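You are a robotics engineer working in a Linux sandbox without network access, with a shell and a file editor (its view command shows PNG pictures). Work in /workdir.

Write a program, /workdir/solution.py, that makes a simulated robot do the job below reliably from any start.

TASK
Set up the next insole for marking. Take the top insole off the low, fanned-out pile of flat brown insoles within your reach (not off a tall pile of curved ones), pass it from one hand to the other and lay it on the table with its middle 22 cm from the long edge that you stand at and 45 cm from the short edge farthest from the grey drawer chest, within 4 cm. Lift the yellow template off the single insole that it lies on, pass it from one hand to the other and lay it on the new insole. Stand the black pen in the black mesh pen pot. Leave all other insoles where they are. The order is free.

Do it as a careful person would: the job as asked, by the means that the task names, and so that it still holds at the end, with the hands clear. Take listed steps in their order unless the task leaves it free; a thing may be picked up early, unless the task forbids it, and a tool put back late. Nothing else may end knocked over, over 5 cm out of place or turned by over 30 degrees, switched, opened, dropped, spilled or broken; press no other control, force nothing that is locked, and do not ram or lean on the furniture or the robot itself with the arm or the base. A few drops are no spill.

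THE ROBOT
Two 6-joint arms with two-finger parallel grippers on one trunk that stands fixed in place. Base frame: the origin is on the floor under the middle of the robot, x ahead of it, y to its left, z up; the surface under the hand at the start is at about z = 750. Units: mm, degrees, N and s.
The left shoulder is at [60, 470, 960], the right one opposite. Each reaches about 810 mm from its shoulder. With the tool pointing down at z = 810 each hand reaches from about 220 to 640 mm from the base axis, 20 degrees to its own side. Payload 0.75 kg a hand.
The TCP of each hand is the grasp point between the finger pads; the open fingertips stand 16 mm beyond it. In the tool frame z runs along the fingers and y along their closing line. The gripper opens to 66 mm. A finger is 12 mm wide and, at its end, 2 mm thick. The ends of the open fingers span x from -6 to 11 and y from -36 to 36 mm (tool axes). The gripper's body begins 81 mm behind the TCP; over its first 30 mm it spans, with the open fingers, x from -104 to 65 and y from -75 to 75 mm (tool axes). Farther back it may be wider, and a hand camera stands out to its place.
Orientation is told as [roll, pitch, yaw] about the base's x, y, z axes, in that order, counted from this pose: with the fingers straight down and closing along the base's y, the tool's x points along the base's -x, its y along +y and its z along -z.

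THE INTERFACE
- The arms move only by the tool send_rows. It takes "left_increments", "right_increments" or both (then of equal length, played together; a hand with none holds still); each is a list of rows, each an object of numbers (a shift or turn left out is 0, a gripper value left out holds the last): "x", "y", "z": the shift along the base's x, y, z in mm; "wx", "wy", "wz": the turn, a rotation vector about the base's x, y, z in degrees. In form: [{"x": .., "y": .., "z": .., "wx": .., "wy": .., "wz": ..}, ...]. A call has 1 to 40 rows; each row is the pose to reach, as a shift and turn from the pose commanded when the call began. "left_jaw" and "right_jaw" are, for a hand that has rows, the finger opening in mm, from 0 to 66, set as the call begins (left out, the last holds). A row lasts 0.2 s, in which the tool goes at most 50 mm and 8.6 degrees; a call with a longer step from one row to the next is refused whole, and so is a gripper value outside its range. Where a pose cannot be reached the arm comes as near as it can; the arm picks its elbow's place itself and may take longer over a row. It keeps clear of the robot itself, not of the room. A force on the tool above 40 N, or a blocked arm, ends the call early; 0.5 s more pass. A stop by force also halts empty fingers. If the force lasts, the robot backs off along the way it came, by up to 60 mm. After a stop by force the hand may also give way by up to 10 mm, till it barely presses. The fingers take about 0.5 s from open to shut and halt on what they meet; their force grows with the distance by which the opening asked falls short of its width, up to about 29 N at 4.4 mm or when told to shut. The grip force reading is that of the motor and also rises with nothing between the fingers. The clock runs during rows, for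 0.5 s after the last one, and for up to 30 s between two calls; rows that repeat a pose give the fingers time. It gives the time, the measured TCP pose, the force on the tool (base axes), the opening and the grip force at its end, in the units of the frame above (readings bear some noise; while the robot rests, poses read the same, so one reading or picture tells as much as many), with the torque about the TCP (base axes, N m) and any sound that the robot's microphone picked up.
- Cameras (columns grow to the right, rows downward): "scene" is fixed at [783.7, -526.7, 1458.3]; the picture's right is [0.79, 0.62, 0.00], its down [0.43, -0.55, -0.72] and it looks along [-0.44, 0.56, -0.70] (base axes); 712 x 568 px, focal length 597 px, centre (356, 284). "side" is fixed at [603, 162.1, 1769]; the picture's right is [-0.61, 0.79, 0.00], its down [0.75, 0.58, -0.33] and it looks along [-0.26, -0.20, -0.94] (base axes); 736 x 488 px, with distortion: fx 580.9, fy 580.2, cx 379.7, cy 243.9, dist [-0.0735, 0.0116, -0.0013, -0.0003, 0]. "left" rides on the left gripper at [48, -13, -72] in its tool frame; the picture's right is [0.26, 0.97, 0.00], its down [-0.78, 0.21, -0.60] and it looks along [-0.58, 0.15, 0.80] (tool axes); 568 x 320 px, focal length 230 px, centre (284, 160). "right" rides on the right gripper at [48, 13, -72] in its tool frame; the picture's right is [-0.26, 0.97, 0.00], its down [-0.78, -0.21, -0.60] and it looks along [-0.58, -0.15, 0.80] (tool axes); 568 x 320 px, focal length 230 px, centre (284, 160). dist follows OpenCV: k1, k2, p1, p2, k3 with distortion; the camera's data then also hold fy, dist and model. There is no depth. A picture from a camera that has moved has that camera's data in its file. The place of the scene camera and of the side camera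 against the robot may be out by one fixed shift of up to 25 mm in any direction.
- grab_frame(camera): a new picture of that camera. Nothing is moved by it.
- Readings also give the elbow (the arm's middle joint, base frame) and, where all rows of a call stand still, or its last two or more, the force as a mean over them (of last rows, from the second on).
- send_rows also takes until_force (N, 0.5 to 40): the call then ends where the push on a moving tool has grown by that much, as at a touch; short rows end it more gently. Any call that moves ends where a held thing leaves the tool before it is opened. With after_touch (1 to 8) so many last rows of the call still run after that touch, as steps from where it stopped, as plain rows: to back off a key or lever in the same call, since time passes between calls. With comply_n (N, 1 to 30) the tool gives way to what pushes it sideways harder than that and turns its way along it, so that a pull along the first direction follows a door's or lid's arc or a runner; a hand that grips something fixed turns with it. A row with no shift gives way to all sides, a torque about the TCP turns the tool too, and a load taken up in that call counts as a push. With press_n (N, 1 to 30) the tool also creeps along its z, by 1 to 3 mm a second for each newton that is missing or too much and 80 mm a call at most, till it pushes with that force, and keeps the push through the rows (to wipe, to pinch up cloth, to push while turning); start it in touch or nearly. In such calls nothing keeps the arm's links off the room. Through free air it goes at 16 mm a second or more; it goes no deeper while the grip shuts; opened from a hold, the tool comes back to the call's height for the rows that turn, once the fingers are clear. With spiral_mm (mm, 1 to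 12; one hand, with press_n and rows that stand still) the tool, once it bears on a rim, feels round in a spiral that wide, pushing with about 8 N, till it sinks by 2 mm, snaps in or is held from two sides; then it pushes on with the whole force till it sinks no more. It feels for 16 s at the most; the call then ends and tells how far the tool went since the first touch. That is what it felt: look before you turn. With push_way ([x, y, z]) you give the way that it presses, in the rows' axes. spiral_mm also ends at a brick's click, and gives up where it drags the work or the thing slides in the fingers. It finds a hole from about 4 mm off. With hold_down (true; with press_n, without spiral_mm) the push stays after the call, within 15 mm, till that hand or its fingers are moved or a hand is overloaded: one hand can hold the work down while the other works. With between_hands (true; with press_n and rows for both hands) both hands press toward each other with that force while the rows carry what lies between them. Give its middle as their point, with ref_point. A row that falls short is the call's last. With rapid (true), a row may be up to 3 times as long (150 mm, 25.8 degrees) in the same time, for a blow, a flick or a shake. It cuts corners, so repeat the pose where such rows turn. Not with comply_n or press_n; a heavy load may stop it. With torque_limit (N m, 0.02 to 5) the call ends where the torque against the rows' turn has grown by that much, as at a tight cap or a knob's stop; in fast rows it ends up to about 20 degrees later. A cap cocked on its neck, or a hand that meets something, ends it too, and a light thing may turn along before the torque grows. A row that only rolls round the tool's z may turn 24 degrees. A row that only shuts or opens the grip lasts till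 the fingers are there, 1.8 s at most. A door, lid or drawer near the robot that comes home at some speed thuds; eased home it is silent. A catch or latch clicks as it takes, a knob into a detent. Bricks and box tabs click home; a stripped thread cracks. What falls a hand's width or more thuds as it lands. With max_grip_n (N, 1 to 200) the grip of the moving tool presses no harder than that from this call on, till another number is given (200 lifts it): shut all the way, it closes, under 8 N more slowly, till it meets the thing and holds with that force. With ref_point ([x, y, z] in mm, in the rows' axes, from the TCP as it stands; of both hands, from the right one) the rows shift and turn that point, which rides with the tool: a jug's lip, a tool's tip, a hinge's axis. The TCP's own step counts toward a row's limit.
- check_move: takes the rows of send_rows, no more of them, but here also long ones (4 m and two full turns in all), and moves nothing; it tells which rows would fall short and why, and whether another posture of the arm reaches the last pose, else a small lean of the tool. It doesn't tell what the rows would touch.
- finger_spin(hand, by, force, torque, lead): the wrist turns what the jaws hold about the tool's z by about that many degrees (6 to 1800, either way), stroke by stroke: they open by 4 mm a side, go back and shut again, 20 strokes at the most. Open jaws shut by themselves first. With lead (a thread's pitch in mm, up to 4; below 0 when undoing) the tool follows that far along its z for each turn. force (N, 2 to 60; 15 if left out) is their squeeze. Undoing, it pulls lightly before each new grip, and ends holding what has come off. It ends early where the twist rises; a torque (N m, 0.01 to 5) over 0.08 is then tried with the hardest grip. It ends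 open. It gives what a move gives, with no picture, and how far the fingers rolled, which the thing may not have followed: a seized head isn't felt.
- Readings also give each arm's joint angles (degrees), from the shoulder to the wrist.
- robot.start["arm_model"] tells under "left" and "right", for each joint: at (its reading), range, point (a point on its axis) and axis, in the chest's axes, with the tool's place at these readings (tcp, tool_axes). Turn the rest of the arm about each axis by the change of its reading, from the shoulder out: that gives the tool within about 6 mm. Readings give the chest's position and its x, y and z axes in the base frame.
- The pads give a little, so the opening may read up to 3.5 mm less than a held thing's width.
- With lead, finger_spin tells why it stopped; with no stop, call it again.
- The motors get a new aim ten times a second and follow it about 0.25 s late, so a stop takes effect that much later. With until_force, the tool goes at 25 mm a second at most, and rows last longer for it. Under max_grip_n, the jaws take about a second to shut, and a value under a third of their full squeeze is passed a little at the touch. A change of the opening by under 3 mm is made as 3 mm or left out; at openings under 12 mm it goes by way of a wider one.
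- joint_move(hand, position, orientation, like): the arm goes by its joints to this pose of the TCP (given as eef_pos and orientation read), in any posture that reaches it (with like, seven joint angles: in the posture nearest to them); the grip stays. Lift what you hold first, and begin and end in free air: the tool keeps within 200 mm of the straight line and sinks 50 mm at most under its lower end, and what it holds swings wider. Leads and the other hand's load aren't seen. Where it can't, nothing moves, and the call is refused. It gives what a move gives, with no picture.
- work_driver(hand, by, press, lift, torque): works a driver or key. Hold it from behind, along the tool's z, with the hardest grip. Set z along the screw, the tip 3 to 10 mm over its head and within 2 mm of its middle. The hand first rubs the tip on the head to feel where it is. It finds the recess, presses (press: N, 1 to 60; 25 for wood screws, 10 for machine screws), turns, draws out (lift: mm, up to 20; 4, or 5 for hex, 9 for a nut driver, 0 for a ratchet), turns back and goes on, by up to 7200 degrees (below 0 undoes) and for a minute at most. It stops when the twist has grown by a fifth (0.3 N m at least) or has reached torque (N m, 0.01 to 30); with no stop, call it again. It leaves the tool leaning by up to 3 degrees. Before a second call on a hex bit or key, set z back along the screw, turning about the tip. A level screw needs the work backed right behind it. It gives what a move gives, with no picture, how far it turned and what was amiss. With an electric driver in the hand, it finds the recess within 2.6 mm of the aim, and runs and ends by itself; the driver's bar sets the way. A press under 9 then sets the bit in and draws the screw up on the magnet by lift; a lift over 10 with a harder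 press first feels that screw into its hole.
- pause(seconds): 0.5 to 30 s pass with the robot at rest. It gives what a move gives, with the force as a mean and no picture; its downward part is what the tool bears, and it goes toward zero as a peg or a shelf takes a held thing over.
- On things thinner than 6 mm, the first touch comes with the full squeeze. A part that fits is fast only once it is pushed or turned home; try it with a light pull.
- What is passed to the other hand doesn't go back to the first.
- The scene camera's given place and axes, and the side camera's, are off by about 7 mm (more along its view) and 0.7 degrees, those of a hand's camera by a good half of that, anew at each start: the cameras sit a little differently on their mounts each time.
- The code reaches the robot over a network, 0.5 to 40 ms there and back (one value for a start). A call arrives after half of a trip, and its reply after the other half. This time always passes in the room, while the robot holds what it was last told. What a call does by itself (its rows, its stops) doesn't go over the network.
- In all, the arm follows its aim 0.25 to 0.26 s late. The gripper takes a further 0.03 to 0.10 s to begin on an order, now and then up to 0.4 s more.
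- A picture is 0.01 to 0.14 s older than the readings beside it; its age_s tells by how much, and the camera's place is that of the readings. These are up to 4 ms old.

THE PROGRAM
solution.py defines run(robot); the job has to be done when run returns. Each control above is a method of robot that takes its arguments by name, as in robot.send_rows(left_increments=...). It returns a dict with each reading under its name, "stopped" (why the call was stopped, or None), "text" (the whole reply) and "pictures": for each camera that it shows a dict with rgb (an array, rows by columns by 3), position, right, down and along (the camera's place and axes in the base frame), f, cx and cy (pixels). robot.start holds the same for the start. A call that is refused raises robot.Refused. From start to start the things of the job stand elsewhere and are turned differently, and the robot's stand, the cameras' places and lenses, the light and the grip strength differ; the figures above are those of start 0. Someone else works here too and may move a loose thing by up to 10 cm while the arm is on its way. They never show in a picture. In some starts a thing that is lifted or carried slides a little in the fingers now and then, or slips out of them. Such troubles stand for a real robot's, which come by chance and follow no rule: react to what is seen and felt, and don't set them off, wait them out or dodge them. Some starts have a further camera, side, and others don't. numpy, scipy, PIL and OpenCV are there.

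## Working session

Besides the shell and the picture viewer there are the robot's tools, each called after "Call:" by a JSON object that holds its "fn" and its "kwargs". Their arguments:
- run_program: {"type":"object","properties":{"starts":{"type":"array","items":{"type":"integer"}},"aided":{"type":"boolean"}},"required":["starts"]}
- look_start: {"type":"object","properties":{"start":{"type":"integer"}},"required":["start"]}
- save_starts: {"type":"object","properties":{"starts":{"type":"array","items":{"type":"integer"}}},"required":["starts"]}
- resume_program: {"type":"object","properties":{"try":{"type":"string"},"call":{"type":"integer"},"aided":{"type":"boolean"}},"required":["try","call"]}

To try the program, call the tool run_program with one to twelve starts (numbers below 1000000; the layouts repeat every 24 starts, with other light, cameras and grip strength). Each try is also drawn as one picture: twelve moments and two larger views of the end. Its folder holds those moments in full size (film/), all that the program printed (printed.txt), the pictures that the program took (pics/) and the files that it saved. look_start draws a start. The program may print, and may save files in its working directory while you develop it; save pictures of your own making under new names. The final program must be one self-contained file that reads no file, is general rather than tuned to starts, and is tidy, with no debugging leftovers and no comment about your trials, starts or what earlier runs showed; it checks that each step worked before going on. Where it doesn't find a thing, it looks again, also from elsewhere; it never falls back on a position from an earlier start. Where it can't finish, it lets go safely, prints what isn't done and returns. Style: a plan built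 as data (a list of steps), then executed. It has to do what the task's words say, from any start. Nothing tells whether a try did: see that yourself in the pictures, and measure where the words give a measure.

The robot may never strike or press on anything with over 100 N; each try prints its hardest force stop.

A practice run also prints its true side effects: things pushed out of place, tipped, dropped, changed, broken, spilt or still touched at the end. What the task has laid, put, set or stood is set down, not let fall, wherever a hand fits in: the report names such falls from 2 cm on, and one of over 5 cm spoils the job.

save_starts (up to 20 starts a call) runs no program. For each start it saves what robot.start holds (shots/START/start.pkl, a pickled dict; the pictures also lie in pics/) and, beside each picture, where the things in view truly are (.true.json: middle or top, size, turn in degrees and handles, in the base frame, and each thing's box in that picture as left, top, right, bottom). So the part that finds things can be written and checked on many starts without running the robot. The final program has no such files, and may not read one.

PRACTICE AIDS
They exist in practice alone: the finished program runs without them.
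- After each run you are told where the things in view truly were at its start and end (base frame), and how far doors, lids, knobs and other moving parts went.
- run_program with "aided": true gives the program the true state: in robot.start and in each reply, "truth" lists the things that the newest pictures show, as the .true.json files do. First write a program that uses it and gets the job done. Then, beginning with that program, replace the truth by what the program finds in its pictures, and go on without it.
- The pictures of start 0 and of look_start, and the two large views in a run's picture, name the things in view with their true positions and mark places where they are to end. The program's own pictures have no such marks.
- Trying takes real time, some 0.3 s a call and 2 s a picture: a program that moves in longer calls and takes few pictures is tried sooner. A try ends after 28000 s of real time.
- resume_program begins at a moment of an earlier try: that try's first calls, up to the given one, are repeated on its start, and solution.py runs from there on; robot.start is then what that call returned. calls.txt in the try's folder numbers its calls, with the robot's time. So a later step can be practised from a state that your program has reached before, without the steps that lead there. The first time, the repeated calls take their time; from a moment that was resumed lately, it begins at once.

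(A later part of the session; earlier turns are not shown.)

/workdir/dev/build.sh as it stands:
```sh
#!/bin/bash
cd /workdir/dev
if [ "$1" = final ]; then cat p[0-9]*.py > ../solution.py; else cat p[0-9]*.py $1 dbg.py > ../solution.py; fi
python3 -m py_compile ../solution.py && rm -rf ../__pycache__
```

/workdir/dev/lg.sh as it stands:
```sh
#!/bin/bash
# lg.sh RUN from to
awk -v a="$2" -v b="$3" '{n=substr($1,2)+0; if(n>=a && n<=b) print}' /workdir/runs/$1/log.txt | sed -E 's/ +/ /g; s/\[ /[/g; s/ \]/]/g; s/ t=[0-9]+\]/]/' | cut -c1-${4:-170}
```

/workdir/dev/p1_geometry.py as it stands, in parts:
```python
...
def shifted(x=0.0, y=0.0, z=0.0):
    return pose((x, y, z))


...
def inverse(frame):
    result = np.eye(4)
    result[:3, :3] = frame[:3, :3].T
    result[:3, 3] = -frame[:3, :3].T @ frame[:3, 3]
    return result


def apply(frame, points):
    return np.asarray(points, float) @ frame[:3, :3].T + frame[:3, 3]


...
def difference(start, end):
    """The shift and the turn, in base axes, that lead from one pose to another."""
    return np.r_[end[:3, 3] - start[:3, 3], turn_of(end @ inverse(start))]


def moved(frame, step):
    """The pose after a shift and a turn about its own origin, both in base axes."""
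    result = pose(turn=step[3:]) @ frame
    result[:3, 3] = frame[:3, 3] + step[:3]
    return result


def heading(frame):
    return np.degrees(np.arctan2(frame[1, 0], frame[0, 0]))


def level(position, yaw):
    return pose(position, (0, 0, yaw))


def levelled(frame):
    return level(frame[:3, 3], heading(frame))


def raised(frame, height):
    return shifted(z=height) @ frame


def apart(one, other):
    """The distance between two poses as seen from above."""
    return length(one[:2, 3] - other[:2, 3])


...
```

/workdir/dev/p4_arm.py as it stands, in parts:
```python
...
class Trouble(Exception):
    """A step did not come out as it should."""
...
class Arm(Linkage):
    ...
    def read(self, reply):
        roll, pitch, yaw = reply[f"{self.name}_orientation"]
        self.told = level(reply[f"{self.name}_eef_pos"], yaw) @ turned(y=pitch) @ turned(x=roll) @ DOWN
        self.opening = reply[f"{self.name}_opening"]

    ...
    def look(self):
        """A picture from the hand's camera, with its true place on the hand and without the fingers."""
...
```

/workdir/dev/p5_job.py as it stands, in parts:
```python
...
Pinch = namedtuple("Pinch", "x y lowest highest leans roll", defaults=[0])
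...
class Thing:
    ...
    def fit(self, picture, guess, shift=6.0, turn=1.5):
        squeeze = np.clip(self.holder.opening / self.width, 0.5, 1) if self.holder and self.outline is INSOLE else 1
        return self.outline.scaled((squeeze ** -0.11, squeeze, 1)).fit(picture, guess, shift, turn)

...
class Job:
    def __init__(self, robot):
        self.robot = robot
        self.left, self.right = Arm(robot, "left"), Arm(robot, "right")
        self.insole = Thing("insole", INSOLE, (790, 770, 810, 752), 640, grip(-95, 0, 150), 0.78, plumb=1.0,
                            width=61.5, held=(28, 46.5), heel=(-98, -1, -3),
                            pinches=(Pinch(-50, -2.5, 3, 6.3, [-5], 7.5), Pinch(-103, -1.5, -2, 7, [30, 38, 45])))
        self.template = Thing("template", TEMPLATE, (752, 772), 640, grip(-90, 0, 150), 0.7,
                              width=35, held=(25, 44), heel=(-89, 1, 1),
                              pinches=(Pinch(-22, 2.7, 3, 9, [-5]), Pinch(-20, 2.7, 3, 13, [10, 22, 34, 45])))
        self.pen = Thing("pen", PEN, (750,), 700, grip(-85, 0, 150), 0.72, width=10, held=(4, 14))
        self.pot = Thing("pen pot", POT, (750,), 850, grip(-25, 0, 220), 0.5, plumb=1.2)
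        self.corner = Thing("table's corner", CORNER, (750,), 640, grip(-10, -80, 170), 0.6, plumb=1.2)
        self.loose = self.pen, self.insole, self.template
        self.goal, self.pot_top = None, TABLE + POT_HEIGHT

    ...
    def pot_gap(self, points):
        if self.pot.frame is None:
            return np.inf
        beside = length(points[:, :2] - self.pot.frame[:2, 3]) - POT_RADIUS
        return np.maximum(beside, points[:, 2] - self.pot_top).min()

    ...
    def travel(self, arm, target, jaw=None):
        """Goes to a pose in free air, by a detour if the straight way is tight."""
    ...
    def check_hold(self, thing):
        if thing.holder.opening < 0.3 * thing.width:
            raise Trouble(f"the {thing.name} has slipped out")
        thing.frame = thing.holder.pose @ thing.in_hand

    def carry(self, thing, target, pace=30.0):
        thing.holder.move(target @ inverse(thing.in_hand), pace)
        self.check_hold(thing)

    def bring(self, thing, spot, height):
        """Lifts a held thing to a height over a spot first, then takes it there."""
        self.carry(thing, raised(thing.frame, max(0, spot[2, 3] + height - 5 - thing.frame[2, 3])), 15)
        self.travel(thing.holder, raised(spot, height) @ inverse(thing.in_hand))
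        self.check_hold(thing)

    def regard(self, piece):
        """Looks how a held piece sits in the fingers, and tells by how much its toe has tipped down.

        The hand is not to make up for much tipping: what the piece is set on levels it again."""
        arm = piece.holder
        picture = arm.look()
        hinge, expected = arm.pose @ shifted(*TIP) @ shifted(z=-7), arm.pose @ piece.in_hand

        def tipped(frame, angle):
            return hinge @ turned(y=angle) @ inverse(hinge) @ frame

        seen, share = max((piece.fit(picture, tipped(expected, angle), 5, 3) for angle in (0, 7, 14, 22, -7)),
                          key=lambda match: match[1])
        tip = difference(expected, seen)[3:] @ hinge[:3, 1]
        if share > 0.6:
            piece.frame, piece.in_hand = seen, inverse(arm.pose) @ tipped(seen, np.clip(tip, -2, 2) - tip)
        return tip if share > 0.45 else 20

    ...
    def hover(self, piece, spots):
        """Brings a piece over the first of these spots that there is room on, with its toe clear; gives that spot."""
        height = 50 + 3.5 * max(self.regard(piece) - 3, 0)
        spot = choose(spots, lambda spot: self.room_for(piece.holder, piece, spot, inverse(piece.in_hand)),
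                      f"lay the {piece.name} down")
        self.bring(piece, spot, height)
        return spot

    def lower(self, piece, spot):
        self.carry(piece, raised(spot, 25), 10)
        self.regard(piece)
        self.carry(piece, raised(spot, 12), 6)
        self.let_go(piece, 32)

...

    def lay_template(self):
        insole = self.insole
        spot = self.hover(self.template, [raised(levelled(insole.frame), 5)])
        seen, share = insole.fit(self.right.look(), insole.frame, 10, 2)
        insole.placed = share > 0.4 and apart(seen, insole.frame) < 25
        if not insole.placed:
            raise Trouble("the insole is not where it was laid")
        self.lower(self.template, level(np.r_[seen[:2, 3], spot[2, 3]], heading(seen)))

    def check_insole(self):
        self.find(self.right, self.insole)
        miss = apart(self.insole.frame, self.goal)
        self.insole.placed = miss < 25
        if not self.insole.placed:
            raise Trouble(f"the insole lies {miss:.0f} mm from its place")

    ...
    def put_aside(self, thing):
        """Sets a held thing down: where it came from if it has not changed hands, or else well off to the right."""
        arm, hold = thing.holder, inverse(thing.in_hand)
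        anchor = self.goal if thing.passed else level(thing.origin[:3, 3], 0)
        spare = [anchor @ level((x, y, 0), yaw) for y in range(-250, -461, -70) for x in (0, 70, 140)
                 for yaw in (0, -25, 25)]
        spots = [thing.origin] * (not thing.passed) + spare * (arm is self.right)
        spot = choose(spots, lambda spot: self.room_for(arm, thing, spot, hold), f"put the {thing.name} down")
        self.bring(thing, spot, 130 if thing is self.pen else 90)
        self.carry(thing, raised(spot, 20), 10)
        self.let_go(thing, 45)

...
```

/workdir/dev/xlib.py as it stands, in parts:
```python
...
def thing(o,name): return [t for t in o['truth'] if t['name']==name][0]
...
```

Call:
{"fn": "run_program", "kwargs": {"starts": [0,1,2,3,4,5,6,7,8,9], "aided": true}}

```text
start 0: the program ran to its end; ended at 395 s after 250 calls; force stops 0; side effects: none; picture: runs/024_start0/film.png
truly, at the start (base frame, mm): right insole middle [410.0, 261.0, 796.0], turned 0.0 degrees; table marking spot top [500.0, -20.0, 750.0], turned -90.0 degrees; left marking template middle [315.0, 125.0, 759.0], turned -5.0 degrees; pen middle [324.0, -92.0, 755.0], turned -63.0 degrees; pen pot middle [584.0, -209.0, 799.0], turned -66.0 degrees; left insole middle [351.0, 147.0, 755.0], turned -3.0 degrees; left insole middle [410.0, 264.0, 790.0], turned 0.0 degrees; left insole middle [410.0, 269.0, 784.0], turned 0.0 degrees; left insole middle [410.0, 276.0, 778.0], turned 0.0 degrees; left insole middle [410.0, 283.0, 773.0], turned 0.0 degrees; left insole middle [410.0, 290.0, 767.0], turned 0.0 degrees; left insole middle [410.0, 297.0, 761.0], turned 0.0 degrees; left insole middle [410.0, 304.0, 756.0], turned 0.0 degrees;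 wedge insole middle [687.0, 12.0, 812.0], turned -102.0 degrees; wedge insole middle [700.0, 9.0, 835.0], turned -103.0 degrees; wedge insole middle [694.0, 14.0, 820.0], turned -101.0 degrees
truly, at the end (base frame, mm): right insole middle [562.0, -83.0, 785.0], turned 21.0 degrees; table marking spot top [500.0, -20.0, 750.0], turned -90.0 degrees; left marking template middle [315.0, 125.0, 759.0], turned -5.0 degrees; pen middle [591.0, -203.0, 816.0], turned 16.0 degrees; pen pot middle [584.0, -209.0, 799.0], turned -66.0 degrees; left insole middle [410.0, 267.0, 790.0], turned -1.0 degrees; left insole middle [410.0, 270.0, 784.0], turned 0.0 degrees; left insole middle [410.0, 277.0, 779.0], turned 0.0 degrees; left insole middle [410.0, 283.0, 773.0], turned 0.0 degrees; left insole middle [410.0, 290.0, 767.0], turned 0.0 degrees; left insole middle [410.0, 297.0, 761.0], turned 0.0 degrees; left insole middle [410.0, 304.0, 756.0], turned 0.0 degrees; left insole middle [351.0, 147.0, 755.0], turned -3.0 degrees
MODE ('A', 50.0, -60.0, 15.0)
Trying to lay the insole on the marking place: the insole lies 70 mm from its place
Trying to lay the insole on the marking place: the right hand has not got the insole alone
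Trying to lay the insole on the marking place: the right hand has not got the insole alone
Trying to lay the insole on the marking place: the right hand has not got the insole alone
Trying to lay the insole on the marking place: the right hand has not got the insole alone
Trying to lay the insole on the marking place: the right hand has not got the insole alone
Not done: lay the insole on the marking place; lay the template on the insole
calls 250 pics 68 t 394.8

start 1: the program ran to its end; ended at 463 s after 302 calls; force stops 0; side effects: pen pot was pushed out of place; picture: runs/024_start1/film.png
truly, at the start (base frame, mm): right insole middle [460.0, 211.0, 796.0], turned 0.0 degrees; table marking spot top [550.0, -70.0, 750.0], turned -90.0 degrees; left marking template middle [365.0, 75.0, 759.0], turned -5.0 degrees; pen middle [374.0, -142.0, 755.0], turned -63.0 degrees; pen pot middle [554.0, -266.0, 799.0], turned -175.0 degrees; left insole middle [401.0, 97.0, 755.0], turned -3.0 degrees; left insole middle [460.0, 214.0, 790.0], turned 0.0 degrees; left insole middle [460.0, 219.0, 784.0], turned 0.0 degrees; left insole middle [460.0, 226.0, 778.0], turned 0.0 degrees; left insole middle [460.0, 233.0, 773.0], turned 0.0 degrees; left insole middle [460.0, 240.0, 767.0], turned 0.0 degrees; left insole middle [460.0, 247.0, 761.0], turned 0.0 degrees; left insole middle [460.0, 254.0, 756.0], turned 0.0 degrees
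truly, at the end (base frame, mm): right insole middle [594.0, -64.0, 756.0], turned -16.0 degrees; table marking spot top [550.0, -70.0, 750.0], turned -90.0 degrees; left marking template middle [527.0, -360.0, 755.0], turned -24.0 degrees; pen middle [511.0, -442.0, 816.0], turned -34.0 degrees; pen pot middle [502.0, -441.0, 799.0], turned 155.0 degrees; left insole middle [460.0, 216.0, 790.0], turned -1.0 degrees; left insole middle [460.0, 219.0, 784.0], turned 0.0 degrees; left insole middle [460.0, 226.0, 779.0], turned 0.0 degrees; left insole middle [460.0, 233.0, 773.0], turned 0.0 degrees; left insole middle [460.0, 240.0, 767.0], turned 0.0 degrees; left insole middle [460.0, 247.0, 761.0], turned 0.0 degrees; left insole middle [460.0, 254.0, 756.0], turned 0.0 degrees; left insole middle [401.0, 89.0, 755.0], turned -3.0 degrees
MODE ('B', -40.0, 70.0, -10.0)
Trying to lay the template on the insole: the insole is not where it was laid
Trying to lay the insole on the marking place: the right hand has not got the insole alone
Trying to lay the insole on the marking place: the right hand has not got the insole alone
Trying to lay the insole on the marking place: the right hand has not got the insole alone
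Trying to lay the insole on the marking place: the right hand has not got the insole alone
Trying to lay the insole on the marking place: the right hand has not got the insole alone
Not done: lay the insole on the marking place; lay the template on the insole
calls 302 pics 81 t 463.3

start 2: the program ran to its end; ended at 521 s after 355 calls; force stops 0; side effects: pen pot tipped; pen pot was pushed out of place; picture: runs/024_start2/film.png
truly, at the start (base frame, mm): right insole middle [410.0, 261.0, 796.0], turned 0.0 degrees; table marking spot top [500.0, -20.0, 750.0], turned -90.0 degrees; left marking template middle [315.0, 125.0, 759.0], turned -5.0 degrees; pen middle [324.0, -92.0, 755.0], turned -63.0 degrees; pen pot middle [554.0, -214.0, 799.0], turned -69.0 degrees; left insole middle [351.0, 147.0, 755.0], turned -3.0 degrees; left insole middle [410.0, 264.0, 790.0], turned 0.0 degrees; left insole middle [410.0, 269.0, 784.0], turned 0.0 degrees; left insole middle [410.0, 276.0, 778.0], turned 0.0 degrees; left insole middle [410.0, 283.0, 773.0], turned 0.0 degrees; left insole middle [410.0, 290.0, 767.0], turned 0.0 degrees; left insole middle [410.0, 297.0, 761.0], turned 0.0 degrees; left insole middle [410.0, 304.0, 756.0], turned 0.0 degrees
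truly, at the end (base frame, mm): right insole middle [581.0, 55.0, 780.0], turned 36.0 degrees; table marking spot top [500.0, -20.0, 750.0], turned -90.0 degrees; left marking template middle [441.0, -294.0, 789.0], turned -28.0 degrees; pen middle [526.0, -412.0, 757.0], turned -116.0 degrees; pen pot middle [555.0, -345.0, 789.0], turned 154.0 degrees; left insole middle [410.0, 267.0, 790.0], turned -1.0 degrees; left insole middle [410.0, 270.0, 784.0], turned 0.0 degrees; left insole middle [410.0, 276.0, 779.0], turned 0.0 degrees; left insole middle [410.0, 283.0, 773.0], turned 0.0 degrees; left insole middle [410.0, 290.0, 767.0], turned 0.0 degrees; left insole middle [410.0, 297.0, 761.0], turned 0.0 degrees; left insole middle [410.0, 304.0, 756.0], turned 0.0 degrees; left insole middle [351.0, 141.0, 755.0], turned -1.0 degrees
MODE ('C', 60.0, 50.0, 10.0)
Trying to lay the template on the insole: the insole has been moved, with the template on it
Trying to lay the insole on the marking place: the right hand has not got the insole alone
Trying to lay the insole on the marking place: the right hand has not got the insole alone
Trying to lay the insole on the marking place: the right hand has not got the insole alone
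Trying to lay the insole on the marking place: the right arm was stopped: stopped in row 4 (right hand): the held thing left the tool; the commanded pose is now the measured one
Trying to lay the insole on the marking place: the right hand has not got the insole alone
Not done: lay the insole on the marking place; lay the template on the insole
calls 355 pics 102 t 521.3

start 3: the program ran to its end; ended at 289 s after 191 calls; force stops 0; side effects: none; picture: runs/024_start3/film.png
truly, at the start (base frame, mm): right insole middle [410.0, 261.0, 796.0], turned 0.0 degrees; table marking spot top [500.0, -20.0, 750.0], turned -90.0 degrees; left marking template middle [315.0, 125.0, 759.0], turned -5.0 degrees; pen middle [324.0, -92.0, 755.0], turned -63.0 degrees; pen pot middle [486.0, -268.0, 799.0], turned 95.0 degrees; left insole middle [351.0, 147.0, 755.0], turned -3.0 degrees; left insole middle [410.0, 264.0, 790.0], turned 0.0 degrees; left insole middle [410.0, 269.0, 784.0], turned 0.0 degrees; left insole middle [410.0, 276.0, 778.0], turned 0.0 degrees; left insole middle [410.0, 283.0, 773.0], turned 0.0 degrees; left insole middle [410.0, 290.0, 767.0], turned 0.0 degrees; left insole middle [410.0, 297.0, 761.0], turned 0.0 degrees; left insole middle [410.0, 304.0, 756.0], turned 0.0 degrees
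truly, at the end (base frame, mm): right insole middle [471.0, -37.0, 756.0], turned 9.0 degrees; table marking spot top [500.0, -20.0, 750.0], turned -90.0 degrees; left marking template middle [478.0, -30.0, 761.0], turned 10.0 degrees; pen middle [493.0, -275.0, 816.0], turned -13.0 degrees; pen pot middle [486.0, -268.0, 799.0], turned 95.0 degrees; left insole middle [350.0, 139.0, 755.0], turned -2.0 degrees; left insole middle [410.0, 267.0, 790.0], turned 0.0 degrees; left insole middle [410.0, 270.0, 784.0], turned 0.0 degrees; left insole middle [410.0, 277.0, 779.0], turned 0.0 degrees; left insole middle [410.0, 284.0, 773.0], turned 0.0 degrees; left insole middle [410.0, 290.0, 767.0], turned 0.0 degrees; left insole middle [410.0, 297.0, 761.0], turned 0.0 degrees; left insole middle [410.0, 304.0, 756.0], turned 0.0 degrees; wedge insole middle [676.0, 18.0, 790.0], turned -100.0 degrees; wedge insole middle [687.0, 12.0, 812.0], turned -102.0 degrees; wedge insole middle [683.0, 19.0, 797.0], turned -101.0 degrees
MODE ('D', 0.0, 0.0, 0.0)
Trying to lay the insole on the marking place: injected slip
All done.
calls 191 pics 61 t 288.7

start 4: the program ran to its end; ended at 370 s after 231 calls; force stops 0; side effects: insole held was dropped, not set down; right insole was let fall 5 cm into its place; picture: runs/024_start4/film.png
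truly, at the start (base frame, mm): right insole middle [510.0, 311.0, 796.0], turned 0.0 degrees; table marking spot top [600.0, 30.0, 750.0], turned -90.0 degrees; left marking template middle [415.0, 175.0, 759.0], turned -5.0 degrees; pen middle [424.0, -42.0, 755.0], turned -63.0 degrees; pen pot middle [622.0, -220.0, 799.0], turned 66.0 degrees
truly, at the end (base frame, mm): right insole middle [463.0, 110.0, 760.0], turned -2.0 degrees; table marking spot top [600.0, 30.0, 750.0], turned -90.0 degrees; left marking template middle [415.0, 174.0, 760.0], turned -3.0 degrees; pen middle [647.0, -218.0, 826.0], turned 17.0 degrees; pen pot middle [622.0, -220.0, 799.0], turned 66.0 degrees; left insole middle [510.0, 316.0, 790.0], turned 0.0 degrees; left insole middle [510.0, 320.0, 784.0], turned 0.0 degrees; left insole middle [510.0, 327.0, 779.0], turned 0.0 degrees; left insole middle [510.0, 334.0, 773.0], turned 0.0 degrees; left insole middle [510.0, 340.0, 767.0], turned 0.0 degrees; left insole middle [510.0, 347.0, 761.0], turned 0.0 degrees; left insole middle [510.0, 354.0, 756.0], turned 0.0 degrees; left insole middle [451.0, 197.0, 755.0], turned -3.0 degrees
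MODE ('E', 0.0, 0.0, 0.0)
Trying to lay the insole on the marking place: injected slip
Trying to lay the insole on the marking place: the right arm was stopped: stopped in row 4 (right hand): the held thing left the tool; the commanded pose is now the measured one
Trying to lay the insole on the marking place: the right hand has not got the insole alone
Trying to lay the insole on the marking place: the right hand has not got the insole alone
Trying to lay the insole on the marking place: the right hand has not got the insole alone
Trying to lay the insole on the marking place: the insole is not where it was
Not done: lay the insole on the marking place; lay the template on the insole
calls 231 pics 63 t 370.3

start 5: the program ran to its end; ended at 519 s after 351 calls; force stops 0; side effects: none; picture: runs/024_start5/film.png
truly, at the start (base frame, mm): right insole middle [460.0, 211.0, 796.0], turned 0.0 degrees; table marking spot top [550.0, -70.0, 750.0], turned -90.0 degrees; left marking template middle [365.0, 75.0, 759.0], turned -5.0 degrees; pen middle [374.0, -142.0, 755.0], turned -63.0 degrees; pen pot middle [523.0, -317.0, 799.0], turned 134.0 degrees; left insole middle [401.0, 97.0, 755.0], turned -3.0 degrees; left insole middle [460.0, 214.0, 790.0], turned 0.0 degrees; left insole middle [460.0, 219.0, 784.0], turned 0.0 degrees; left insole middle [460.0, 226.0, 778.0], turned 0.0 degrees; left insole middle [460.0, 233.0, 773.0], turned 0.0 degrees; left insole middle [460.0, 240.0, 767.0], turned 0.0 degrees; left insole middle [460.0, 247.0, 761.0], turned 0.0 degrees; left insole middle [460.0, 254.0, 756.0], turned 0.0 degrees
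truly, at the end (base frame, mm): right insole middle [596.0, -108.0, 756.0], turned 0.0 degrees; table marking spot top [550.0, -70.0, 750.0], turned -90.0 degrees; left marking template middle [657.0, -423.0, 755.0], turned 1.0 degrees; pen middle [545.0, -323.0, 824.0], turned -21.0 degrees; pen pot middle [523.0, -317.0, 799.0], turned 134.0 degrees; left insole middle [460.0, 217.0, 790.0], turned -1.0 degrees; left insole middle [460.0, 219.0, 784.0], turned 0.0 degrees; left insole middle [460.0, 226.0, 779.0], turned 0.0 degrees; left insole middle [460.0, 233.0, 773.0], turned 0.0 degrees; left insole middle [460.0, 240.0, 767.0], turned 0.0 degrees; left insole middle [460.0, 247.0, 761.0], turned 0.0 degrees; left insole middle [460.0, 254.0, 756.0], turned 0.0 degrees; left insole middle [403.0, 91.0, 755.0], turned -2.0 degrees
MODE ('F', 0.0, 0.0, 0.0)
Trying to lay the template on the insole: injected slip
Trying to lay the template on the insole: the insole is not where it was laid
Trying to lay the insole on the marking place: the right hand has not got the insole alone
Trying to lay the insole on the marking place: the right hand has not got the insole alone
Trying to lay the insole on the marking place: the right hand has not got the insole alone
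Trying to lay the insole on the marking place: the right hand has not got the insole alone
Trying to lay the insole on the marking place: the right arm was stopped: stopped in row 4 (right hand): the held thing left the tool; the commanded pose is now the measured one
Not done: lay the insole on the marking place; lay the template on the insole
calls 351 pics 95 t 519.5

start 6: the program ran to its end; ended at 300 s after 204 calls; force stops 0; side effects: none; picture: runs/024_start6/film.png
truly, at the start (base frame, mm): right insole middle [460.0, 261.0, 796.0], turned 0.0 degrees; table marking spot top [550.0, -20.0, 750.0], turned -90.0 degrees; left marking template middle [365.0, 125.0, 759.0], turned -5.0 degrees; pen middle [374.0, -92.0, 755.0], turned -63.0 degrees; pen pot middle [566.0, -165.0, 799.0], turned -8.0 degrees; left insole middle [401.0, 147.0, 755.0], turned -3.0 degrees; left insole middle [460.0, 264.0, 790.0], turned 0.0 degrees; left insole middle [460.0, 269.0, 784.0], turned 0.0 degrees; left insole middle [460.0, 276.0, 778.0], turned 0.0 degrees; left insole middle [460.0, 283.0, 773.0], turned 0.0 degrees; left insole middle [460.0, 290.0, 767.0], turned 0.0 degrees; left insole middle [460.0, 297.0, 761.0], turned 0.0 degrees; left insole middle [460.0, 304.0, 756.0], turned 0.0 degrees
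truly, at the end (base frame, mm): right insole middle [521.0, -41.0, 756.0], turned 10.0 degrees; table marking spot top [550.0, -20.0, 750.0], turned -90.0 degrees; left marking template middle [527.0, -36.0, 761.0], turned 10.0 degrees; pen middle [573.0, -164.0, 816.0], turned 1.0 degrees; pen pot middle [566.0, -165.0, 799.0], turned -8.0 degrees; left insole middle [401.0, 140.0, 755.0], turned -1.0 degrees; left insole middle [460.0, 265.0, 790.0], turned -1.0 degrees; left insole middle [460.0, 269.0, 784.0], turned 0.0 degrees; left insole middle [460.0, 276.0, 779.0], turned 0.0 degrees; left insole middle [460.0, 283.0, 773.0], turned 0.0 degrees; left insole middle [460.0, 290.0, 767.0], turned 0.0 degrees; left insole middle [460.0, 297.0, 761.0], turned 0.0 degrees; left insole middle [460.0, 304.0, 756.0], turned 0.0 degrees; wedge insole middle [726.0, 18.0, 790.0], turned -100.0 degrees; wedge insole middle [737.0, 12.0, 812.0], turned -102.0 degrees; wedge insole middle [733.0, 19.0, 797.0], turned -101.0 degrees
MODE ('G', 0.0, 0.0, 0.0)
Trying to lay the template on the insole: injected slip
All done.
calls 204 pics 64 t 299.0

start 7: the program ran to its end; ended at 311 s after 198 calls; force stops 0; side effects: none; picture: runs/024_start7/film.png
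truly, at the start (base frame, mm): right insole middle [510.0, 261.0, 796.0], turned 0.0 degrees; table marking spot top [600.0, -20.0, 750.0], turned -90.0 degrees; left marking template middle [415.0, 125.0, 759.0], turned -5.0 degrees; pen middle [424.0, -92.0, 755.0], turned -63.0 degrees; pen pot middle [637.0, -217.0, 799.0], turned -39.0 degrees; left insole middle [451.0, 147.0, 755.0], turned -3.0 degrees; left insole middle [510.0, 264.0, 790.0], turned 0.0 degrees; left insole middle [510.0, 269.0, 784.0], turned 0.0 degrees; left insole middle [510.0, 276.0, 778.0], turned 0.0 degrees; left insole middle [510.0, 283.0, 773.0], turned 0.0 degrees; left insole middle [510.0, 290.0, 767.0], turned 0.0 degrees; left insole middle [510.0, 297.0, 761.0], turned 0.0 degrees; left insole middle [510.0, 304.0, 756.0], turned 0.0 degrees
truly, at the end (base frame, mm): right insole middle [573.0, -43.0, 756.0], turned 12.0 degrees; table marking spot top [600.0, -20.0, 750.0], turned -90.0 degrees; left marking template middle [579.0, -42.0, 761.0], turned 11.0 degrees; pen middle [655.0, -221.0, 822.0], turned 176.0 degrees; pen pot middle [637.0, -217.0, 799.0], turned -39.0 degrees; left insole middle [451.0, 140.0, 755.0], turned -3.0 degrees; left insole middle [510.0, 266.0, 790.0], turned -1.0 degrees; left insole middle [510.0, 270.0, 784.0], turned 0.0 degrees; left insole middle [510.0, 276.0, 779.0], turned 0.0 degrees; left insole middle [510.0, 283.0, 773.0], turned 0.0 degrees; left insole middle [510.0, 290.0, 767.0], turned 0.0 degrees; wedge insole middle [776.0, 18.0, 790.0], turned -100.0 degrees; wedge insole middle [787.0, 12.0, 812.0], turned -102.0 degrees; left insole middle [510.0, 297.0, 761.0], turned 0.0 degrees; left insole middle [510.0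, 304.0, 756.0], turned 0.0 degrees; wedge insole middle [783.0, 19.0, 797.0], turned -101.0 degrees
MODE ('H', 0.0, -40.0, 20.0)
Trying to stand the pen in the pot: injected slip
All done.
calls 198 pics 61 t 310.2

start 8: the program ran to its end; ended at 295 s after 202 calls; force stops 0; side effects: none; picture: runs/024_start8/film.png
truly, at the start (base frame, mm): right insole middle [410.0, 211.0, 796.0], turned 0.0 degrees; table marking spot top [500.0, -70.0, 750.0], turned -90.0 degrees; left marking template middle [315.0, 75.0, 759.0], turned -5.0 degrees; pen middle [324.0, -142.0, 755.0], turned -63.0 degrees; pen pot middle [590.0, -311.0, 799.0], turned 10.0 degrees; left insole middle [351.0, 97.0, 755.0], turned -3.0 degrees; left insole middle [410.0, 214.0, 790.0], turned 0.0 degrees; left insole middle [410.0, 219.0, 784.0], turned 0.0 degrees; left insole middle [410.0, 226.0, 778.0], turned 0.0 degrees; left insole middle [410.0, 233.0, 773.0], turned 0.0 degrees; left insole middle [410.0, 240.0, 767.0], turned 0.0 degrees; left insole middle [410.0, 247.0, 761.0], turned 0.0 degrees; left insole middle [410.0, 254.0, 756.0], turned 0.0 degrees; wedge insole middle [687.0, -38.0, 812.0], turned -102.0 degrees; wedge insole middle [700.0, -41.0, 835.0], turned -103.0 degrees; wedge insole middle [694.0, -36.0, 820.0], turned -101.0 degrees
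truly, at the end (base frame, mm): right insole middle [467.0, -115.0, 756.0], turned 9.0 degrees; table marking spot top [500.0, -70.0, 750.0], turned -90.0 degrees; left marking template middle [472.0, -111.0, 761.0], turned 9.0 degrees; pen middle [599.0, -312.0, 816.0], turned -26.0 degrees; pen pot middle [590.0, -311.0, 799.0], turned 10.0 degrees; left insole middle [349.0, 83.0, 755.0], turned 2.0 degrees; left insole middle [410.0, 215.0, 790.0], turned 0.0 degrees; left insole middle [410.0, 219.0, 784.0], turned 0.0 degrees; left insole middle [410.0, 226.0, 779.0], turned 0.0 degrees; left insole middle [410.0, 233.0, 773.0], turned 0.0 degrees; left insole middle [410.0, 240.0, 767.0], turned 0.0 degrees; left insole middle [410.0, 247.0, 761.0], turned 0.0 degrees; left insole middle [410.0, 254.0, 756.0], turned 0.0 degrees; wedge insole middle [687.0, -38.0, 812.0], turned -102.0 degrees; wedge insole middle [676.0, -32.0, 790.0], turned -100.0 degrees; wedge insole middle [700.0, -41.0, 835.0], turned -103.0 degrees
MODE ('I', 50.0, 70.0, 0.0)
Trying to stand the pen in the pot: the pen pot is not where it was
Trying to lay the template on the insole: the left arm was stopped: stopped in row 6 (left hand): the held thing left the tool; the commanded pose is now the measured one
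All done.
calls 202 pics 64 t 294.3

start 9: the program ran to its end; ended at 365 s after 231 calls; force stops 0; side effects: none; picture: runs/024_start9/film.png
truly, at the start (base frame, mm): right insole middle [410.0, 161.0, 796.0], turned 0.0 degrees; table marking spot top [500.0, -120.0, 750.0], turned -90.0 degrees; left marking template middle [315.0, 25.0, 759.0], turned -5.0 degrees; pen middle [324.0, -192.0, 755.0], turned -63.0 degrees; pen pot middle [574.0, -342.0, 799.0], turned -176.0 degrees; left insole middle [351.0, 47.0, 755.0], turned -3.0 degrees; left insole middle [410.0, 164.0, 790.0], turned 0.0 degrees; left insole middle [410.0, 169.0, 784.0], turned 0.0 degrees; left insole middle [410.0, 176.0, 778.0], turned 0.0 degrees; left insole middle [410.0, 183.0, 773.0], turned 0.0 degrees; left insole middle [410.0, 190.0, 767.0], turned 0.0 degrees; left insole middle [410.0, 197.0, 761.0], turned 0.0 degrees; left insole middle [410.0, 204.0, 756.0], turned 0.0 degrees
truly, at the end (base frame, mm): right insole middle [472.0, -154.0, 756.0], turned 12.0 degrees; table marking spot top [500.0, -120.0, 750.0], turned -90.0 degrees; left marking template middle [475.0, -151.0, 760.0], turned 11.0 degrees; pen middle [581.0, -345.0, 816.0], turned -20.0 degrees; pen pot middle [574.0, -342.0, 799.0], turned -176.0 degrees; left insole middle [350.0, 38.0, 755.0], turned -3.0 degrees; wedge insole middle [676.0, -82.0, 790.0], turned -100.0 degrees; wedge insole middle [687.0, -88.0, 812.0], turned -102.0 degrees; wedge insole middle [683.0, -81.0, 797.0], turned -101.0 degrees; wedge insole middle [700.0, -91.0, 835.0], turned -103.0 degrees; wedge insole middle [694.0, -86.0, 820.0], turned -101.0 degrees; wedge insole middle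 [672.0, -71.0, 774.0], turned -98.0 degrees; wedge insole middle [690.0, -84.0, 805.0], turned -98.0 degrees; wedge insole middle [680.0, -79.0, 782.0], turned -96.0 degrees; wedge insole middle [702.0, -94.0, 828.0], turned -100.0 degrees; wedge insole middle [709.0, -97.0, 842.0], turned -103.0 degrees
MODE ('J', -30.0, -70.0, 10.0)
Trying to stand the pen in the pot: the pen is not where it was
Trying to lay the insole on the marking place: the insole is not where it was
Trying to lay the insole on the marking place: a finger stands on the insole
Trying to lay the template on the insole: the template is not where it was
All done.
calls 231 pics 70 t 364.4
```

```bash
cd /workdir/dev && grep -n "INJECT\|TROUBLE" ../runs/024_start0/log.txt | head; n=$(grep "INJECT A" ../runs/024_start0/log.txt | sed -E 's/\[([0-9]+).*/\1/'); ./lg.sh 024_start0 $n $((n+30)) 190
```

```text
142:[89 t=138] INJECT wrong A
168:[102 t=159] INJECT A A
180:[104 t=162] TROUBLE the insole lies 70 mm from its place
220:[129 t=201] TROUBLE the right hand has not got the insole alone
267:[159 t=245] TROUBLE the right hand has not got the insole alone
310:[187 t=287] TROUBLE the right hand has not got the insole alone
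350:[213 t=329] TROUBLE the right hand has not got the insole alone
390:[239 t=370] TROUBLE the right hand has not got the insole alone
[102] r move 66 -> [394.8 -147.1 875. 4.1 -44.4 18.9] err [0.2 1.7 0.4 0.3 -0.3 0.] F [0.4, -1.5, -8.5] op 65.9
[102] == check_insole
[102] INJECT A A
[102] == find right insole
[103] r move 69 -> [438. -132.4 928.3 0. -0. 18.8] err [-1.2 0.6 -5.9 -0.6 0.3 -0.2] F [-15.1, -13.2, -3.5] op 65.9
[104] truth ins(514,-107,780 y24 t16) tem(315,125,759 y-5 t3) pen(591,-203,816 y16 t61) pot(584,-209,799 y-66 t0)
[104] fit ins pic 104 [507.6 -105.3 776.8 -6.9 -11.2 22.] d [-16. -2.1 14.5 -6.4 -11.8 3.1] q=0.98
[104] fit ins pic 104 [507.8 -105.3 776.8 -7.2 -11.1 22.] d [-6.7 -5. -13.2 -4.7 -12.3 -1.9] q=0.98
[104] fit ins pic 104 [507.7 -105.3 776.7 -7.3 -11.1 22.] d [-2.7 -1. 6.7 -4.8 -12.3 -1.9] q=0.98
[104] fit ins pic 104 [507.7 -105.3 776.7 -7.3 -11.2 22.] d [-6.8 -1. 24.7 -4.8 -12.4 -1.9] q=0.98
[104] fit ins pic 104 [525.4 -109.8 762.1 3.5 4. -163.8] d [1.7 -6.6 -0.2 1.7 -1.5 -2.8] q=0.19
[104] fit ins pic 104 [513.8 -99.2 789.5 1.2 -3.3 -157.9] d [-0.6 1. -0.5 -2.1 -1.3 -2.] q=0.20
[104] trim [0. 0. 0. 4.5 12.2 0.7] left [0. -0. -0. 4.5 12.2 0.7] skew [-0.6 1.3 -2.3 1.7 3.7 -2.6]
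[104] found insole [507.6 -105.3 776.8 -6.9 -11.2 22.] cal 1.00
[104] TROUBLE the insole lies 70 mm from its place
[104] == recover
[105] r jaw None -> 65.9 0.1 moved [1. -0.1 0.1 0. -0.1 -0.1]
[106] r jaw 66 -> 65.9 0.1 moved [0.2 0. 0. 0.1 0. 0.]
[107] r move 303 -> [320.8 -400.1 1000. 0. -0. 15.] err [1.5 2. 12.3 0.9 -0.6 0.2] F [13.1, 5.3, 1.4] op 65.9
[108] l jaw None -> 65.9 0.0 moved [-2.7 0.8 0.2 -0.1 0. -0.]
[109] l jaw 66 -> 65.9 0.1 moved [0. -0. 0.1 -0. 0. -0.]
[109] == find_goal
[109] goal [468.8 -47.3 750. 0. 0. -0.2]
[109] == find right insole
[110] r move 286 -> [424.2 -140.4 942.8 0. -0. 22.8] err [-2.2 -1.2 -12.9 -1. 0.8 0.1] F [-11.8, -13.1, -1.8] op 65.9
[111] fit ins pic 111 [507.8 -105.3 777. -8.5 -11.6 21.9] d [0.1 -0.1 0.2 -1.5 -0.7 -0.2] q=0.99
[111] fit ins pic 111 [507.9 -105.3 776.9 -7.2 -11.3 22.] d [-2.6 -2.9 6.9 -4.7 -12.5 -1.9] q=0.99
[111] fit ins pic 111 [507.9 -105.3 776.7 -7.1 -11.2 22.] d [-6.6 -2.9 24.7 -4.5 -12.4 -1.9] q=0.99
[111] fit ins pic 111 [507.9 -105.3 776.9 -7.2 -11.2 22.] d [-2.6 -2.9 -13.1 -4.7 -12.4 -1.9] q=0.98
[111] fit ins pic 111 [509.3 -103.3 776.8 15.5 -7.7 -158.] d [1.6 2. 0. 1.5 0.3 -0.8] q=0.26
[111] fit ins pic 111 [506.9 -100.2 788.3 5.2 -3. -157.6] d [-3.6 2.2 18.3 -1.3 -4.1 -1.7] q=0.24
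[111] trim [0. 0. 0. 6. 12.9 0.9] left [0. 0. 0. 6. 12.9 0.9] skew [-0.6 1.3 -2.3 1.7 3.7 -2.6]
[111] found insole [507.8 -105.3 777. -8.5 -11.6 21.9] cal 1.00
[111] == take insole
[112] r move 105 -> [395.2 -140.3 828.3 -2.6 -41.1 23.8] err [1.7 -3.6 4.1 -0.1 -0.3 0.3] F [1.1, 1.8, 6.2] op 65.9
[113] fit ins pic 113 [517.1 -104.5 779.9 -8.8 -13.3 20.8] d [9.3 0.9 2.9 0.1 -1.8 -0.9] q=0.92
[113] rel [-109.9 -6.1 60.3 0.9 -28.7 1.2]
[114] r move 34 -> [409.4 -140.6 800.5 -3.2 -42.9 22.9] err [-1.8 -0.9 -0.8 -0.1 -0. 0.4] F [-6.1, -8.8, 5.9] op 65.9
[115] fit ins pic 115 [516.1 -104.8 779.2 -8.5 -13.9 20.7] d [-1. -0.3 -0.7 0.5 -0.5 -0.] q=0.90
[115] rel [-104.1 -1.6 27.7 -0.1 -29.4 0.6]
[116] r move 11 -> [407.3 -141.4 788.4 -3.1 -42.9 23.2] err [0.9 0.8 1. 0.2 -0. -0.] F [-5.4, -5.4, 6.1] op 65.9
[117] fit ins pic 117 [517.6 -104.1 779.6 -8.2 -13.8 20.8] d [1.4 0.6 0.5 0.2 0.2 0.2] q=0.86
[117] rel [-107. 1.2 17.8 -0.2 -29.5 0.4]
[118] r move 3 -> [410.6 -142.5 789.1 -3. -42.9 23.1] err [0.4 0.1 0.5 0. -0.1 0.] F [-5.4, -4.7, 5.8] op 65.9
[119] fit ins pic 119 [519.4 -103.8 779.6 -8.3 -13.8 20.7] d [1.8 0.4 -0. -0. -0. -0.1] q=0.88
[119] rel [-106.6 -1.5 17.3 -0.1 -29.5 0.5]
[120] r move 4 -> [410.9 -142.4 784.8 -2.9 -42.9 23.1] err [0.5 0.4 0.5 0.2 -0.2 0.] F [-4.6, -5.9, 5.2] op 65.9
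[121] fit ins pic 121 [519.1 -103.3 779.5 -8.8 -14. 20.9] d [-0.2 0.5 -0.1 -0.5 -0.3 0.1] q=0.83
[121] rel [-107.1 -0.8 13.6 0.4 -29.6 0.1]
[122] r move 3 -> [411.1 -142.1 782. -2.8 -43.1 23.1] err [0.2 -0.2 1.2 0.1 -0.1 0.] F [-3.1, -4.2, 5.5] op 65.9
[127] touch_down 9.3 True [411.9 -141.8 776. -2.8 -43.5 23.1]
[128] fit ins pic 128 [520. -103.2 780. -8.4 -13.9 20.8] d [0.8 0.1 0.5 0.4 0.2 -0.] q=0.85
[128] rel [-109.4 1.4 4. 0.1 -29.9 0.3]
[129] r jaw 0 -> 0.0 22.4 moved [1.1 1. 2.3 0.4 -0.3 0.1]
[129] TROUBLE the right hand has not got the insole alone
[129] == recover
[130] r jaw None -> 0.0 22.4 moved [-0.1 -0.2 0. 0. -0. 0.]
[131] r jaw 66 -> 65.9 0.0 moved [0.1 -0.1 0.1 -0. 0. -0.]
[132] r move 50 -> [378.5 -146.3 814.1 -2.4 -43.8 23.1] err [0.1 0.1 0.6 -0.2 0.5 -0.2] F [7.8, 10.6, -9.8] op 65.9
```

View /workdir/runs/024_start2/film.png

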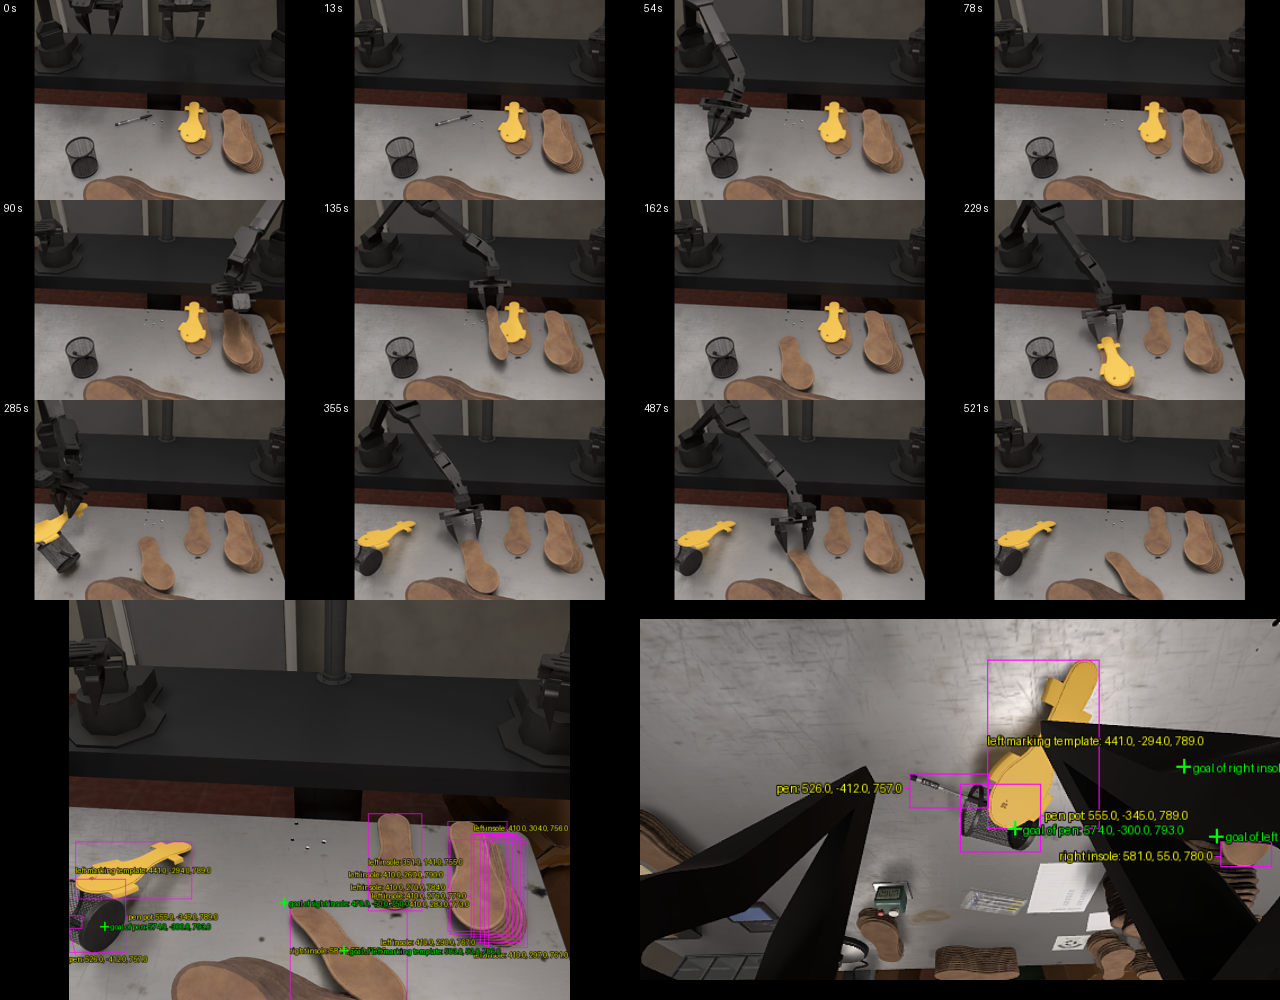

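```bash
cd /workdir/dev && n=$(grep "INJECT drop" ../runs/024_start5/log.txt | sed -E 's/\[([0-9]+).*/\1/'); ./lg.sh 024_start5 $((n+10)) $((n+55)) 150 | grep -v "fit tpl" | head -70
```

```text
[152] l jaw None -> 65.7 0.0 moved [-1.8 1.3 0.1 0.1 0.1 0.1]
[153] l jaw 66 -> 65.7 0.0 moved [-0.1 0. -0. -0. -0. 0.]
[153] == find right template
[154] r move 410 -> [315.7 1.6 915. 7.2 -7. 20.4] err [-0.5 -3.7 -7.4 -1.4 -0.6 0.2] F [-9.6, -19.5, -2.2] op 66.0
[155] truth ins(521,-100,756 y5 t0) tem(423,61,760 y20 t3) pen(545,-323,824 y-21 t70) pot(523,-317,799 y134 t0)
[155] found template [424.1 55.6 755. 2.4 1.1 20.1] cal 0.98
[155] == take template
[156] r move 130 -> [404.6 47.9 826.8 6.2 -20.6 19.4] err [-2.5 -2.2 -6. -0.3 0.4 0.2] F [-14.3, -22.2, 2.5] op 51.0
[157] rel [-24.7 0.1 49. 0.2 -21.6 0.]
[158] r move 23 -> [404.8 50.8 798.9 6. -20.6 19.7] err [0.8 -1. 1.1 -0.1 -0.3 -0.1] F [-13.3, -22.8, 3.0] op 51.0
[159] rel [-19.8 1.4 27.9 -0.3 -22.3 -0.]
[160] r move 11 -> [405.8 49.8 789.2 5.9 -20.8 19.7] err [-0.6 0.2 1.6 0. -0. -0.1] F [4.0, 5.9, 5.3] op 51.0
[161] rel [-19.9 1.4 18.6 -0.2 -22.4 -0.1]
[162] r move 2 -> [403.7 50.8 791. 6.1 -20.8 19.6] err [0.6 -1.1 -1.9 -0.1 0. -0.1] F [4.7, 6.5, 5.4] op 51.0
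[163] rel [-20.8 1.3 16.9 -0.2 -22.3 -0.1]
[164] r move 2 -> [402.8 50.5 789.2 6. -20.7 19.6] err [-0.8 0.4 -0.7 -0.1 -0. 0.] F [-0.7, -2.7, 3.2] op 51.0
[165] rel [-22.5 3.4 16.8 -0.8 -21.9 0.3]
[166] r move 5 -> [401.9 50.9 784.2 6. -20.7 19.6] err [-0.1 0.2 1.1 -0.1 -0. 0.] F [0.6, 0.6, 4.8] op 51.0
[167] rel [-22.4 3.3 13.2 -0.9 -22. 0.3]
[168] r move 3 -> [401.7 50.9 782.4 6. -20.7 19.6] err [-0.3 0.1 -0.8 -0.1 -0.1 -0.] F [-0.3, -2.3, 4.5] op 51.0
[172] touch_down 8.2 True [401.8 52.5 777.2 6.1 -21. 19.6]
[173] rel [-21.4 3.9 4.8 -0.7 -22.4 0.3]
[174] r jaw 0 -> 34.5 21.5 moved [0.2 0.7 2.1 -0. -0.1 -0.4]
[175] r move 55 -> [402. 53.3 834.1 6.1 -21.1 19.3] err [0.4 0.7 -8.1 -0.4 0.1 -0.1] F [-1.4, -2.0, -8.5] op 34.5
[175] == hand_over template
[175] == lay_template
[176] truth ins(521,-100,756 y5 t0) tem(424,63,809 y18 t2) pen(545,-323,824 y-21 t70) pot(523,-317,799 y134 t0)
[176] tip -0.3
[177] r move 1 -> [402.5 53.8 827.1 5.9 -20.9 19.3] err [-0.1 0.4 0.7 0.1 -0.2 -0.] F [1.4, 2.4, -8.1] op 34.5
[178] r move 183 -> [495. -103.2 831.7 1. -22.3 7.] err [-1. 3.5 6.1 0.5 -0. 0.2] F [16.2, 17.2, -5.0] op 34.5
[179] truth ins(521,-100,756 y5 t0) tem(518,-97,819 y5 t2) pen(545,-323,824 y-21 t70) pot(523,-317,799 y134 t0)
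[179] fit ins pic 179 [515.3 -104.7 757.5 1. 1.2 5.] d [-4.6 -0.7 3.4 -0.2 -0.2 0.1] q=0.12
[179] TROUBLE the insole is not where it was laid
[179] == recover
[180] r jaw None -> 34.5 22.1 moved [-0. -0.4 -0.1 -0.1 -0.1 -0.1]
[181] r move 0 -> [494.1 -100. 838. 1.5 -22.3 7.1] err [-0.1 -0.3 0.5 -0. -0. -0.] F [13.3, 14.2, -5.4] op 34.5
[182] l jaw None -> 65.7 0.1 moved [-0.2 0.6 1.1 -0. -0.2 0.]
[183] l jaw 66 -> 65.7 0.1 moved [0. 0. 0. 0. 0. 0.]
[183] == put_aside template
[184] r move 19 -> [494. -100.3 857.5 1.5 -22.3 7.1] err [0.4 -1.1 -1.8 -0.2 -0.1 -0.2] F [-3.2, -2.3, -9.1] op 34.5
[185] r move 60 -> [494.4 -101.5 915.8 1.2 -22.4 6.9] err [0.7 1.4 -0.4 -0. 0.3 0.1] F [-1.8, -0.4, -9.3] op 34.5
[186] r move 352 -> [633.8 -423.6 922.5 0. -22.3 2.] err [-0.9 2.6 0. 0.9 0.3 0.1] F [-22.4, 0.0, -3.4] op 34.5
[187] r move 60 -> [633.8 -423.6 862.5 0. -22.3 2.] err [-1.5 -1. 2. 0.2 -0. 0.] F [4.6, -0.2, 5.5] op 34.5
[188] r move 72 -> [633.8 -423.6 792.5 0. -22.3 2.] err [-2.1 0.4 0.4 0. -0.1 0.4] F [4.6, -1.2, 4.5] op 34.5
[188] == let_go template 
[189] r move 4 -> [631.7 -423.1 789. 0.1 -22.4 2.4] err [-0.2 0.1 -0.2 0. 0. 0.] F [3.6, -0.8, 4.5] op 34.5
[196] touch_down 21.7 True [632.9 -422.6 771.3 0.3 -22.9 2.7]
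[197] r jaw 66 -> 66.0 0.0 moved [-0.2 -0.2 0.4 -0.1 0.1 0.1]
```

```bash
cd /workdir/dev && python3 - <<'E'
s=open('p5_job.py').read()
s=s.replace("Pinch(-103, -1.5, -2, 7, [30, 38, 45])","Pinch(-32, -3.9, -1, 8, [10, 22, 34, 45])")
a=s.index('    def bring('); b=s.index('    def regard(')
s=s[:a]+'''    def bring(self, thing, spot, height):
        """Lifts a held thing to a height over a spot first, then takes it there; over the pot, if that is in the way."""
        start = raised(thing.frame, spot[2, 3] + height - thing.frame[2, 3])
        way = difference(start, raised(spot, height))
        if min(self.pot_gap(apply(moved(start, way * k / 20), thing.outline.points)) for k in range(21)) < 12:
            height = self.pot_top + 45 - spot[2, 3]
        self.carry(thing, raised(thing.frame, max(0, spot[2, 3] + height - 5 - thing.frame[2, 3])), 15)
        self.travel(thing.holder, raised(spot, height) @ inverse(thing.in_hand))
        self.check_hold(thing)

'''+s[b:]
a=s.index('    def lay_template('); b=s.index('    def check_insole(')
s=s[:a]+'''    def lay_template(self):
        """Sights the insole from over it or, if the template hides it, from beside it, and lays the template on it."""
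        insole, spot = self.insole, raised(levelled(self.insole.frame), 5)
        for sides in ([0], [85, -85]):
            self.hover(self.template, [spot @ shifted(y=side) for side in sides])
            seen, share = insole.fit(self.right.look(), insole.frame, 10, 2)
            if share > 0.4 and apart(seen, insole.frame) < 25:
                return self.lower(self.template, level(np.r_[seen[:2, 3], spot[2, 3]], heading(seen)))
        insole.placed = False
        raise Trouble("the insole is not where it was laid")

'''+s[b:]
s=s.replace('''        spare = [anchor @ level((x, y, 0), yaw) for y in range(-250, -461, -70) for x in (0, 70, 140)
                 for yaw in (0, -25, 25)]''','''        spare = [anchor @ level((x, y, 0), yaw) for y in range(-240, -451, -70) for x in (-70, 0, 70, 140)
                 for yaw in (0, -25, 25)]''')
s=s.replace("self.bring(thing, spot, 130 if thing is self.pen else 90)","self.bring(thing, spot, 60)")
open('p5_job.py','w').write(s)
E
python3 mkinj.py 0:A,0,70,15 1:B,-40,70,-10 2:C,-30,60,10 3:B,-20,-80,20 4:E,0,0,0 5:F,0,0,0 6:B,-70,0,0 7:B,10,80,-15 9:C,-20,-70,-20 && ./build.sh inj.py
```

```text
(no output)
```

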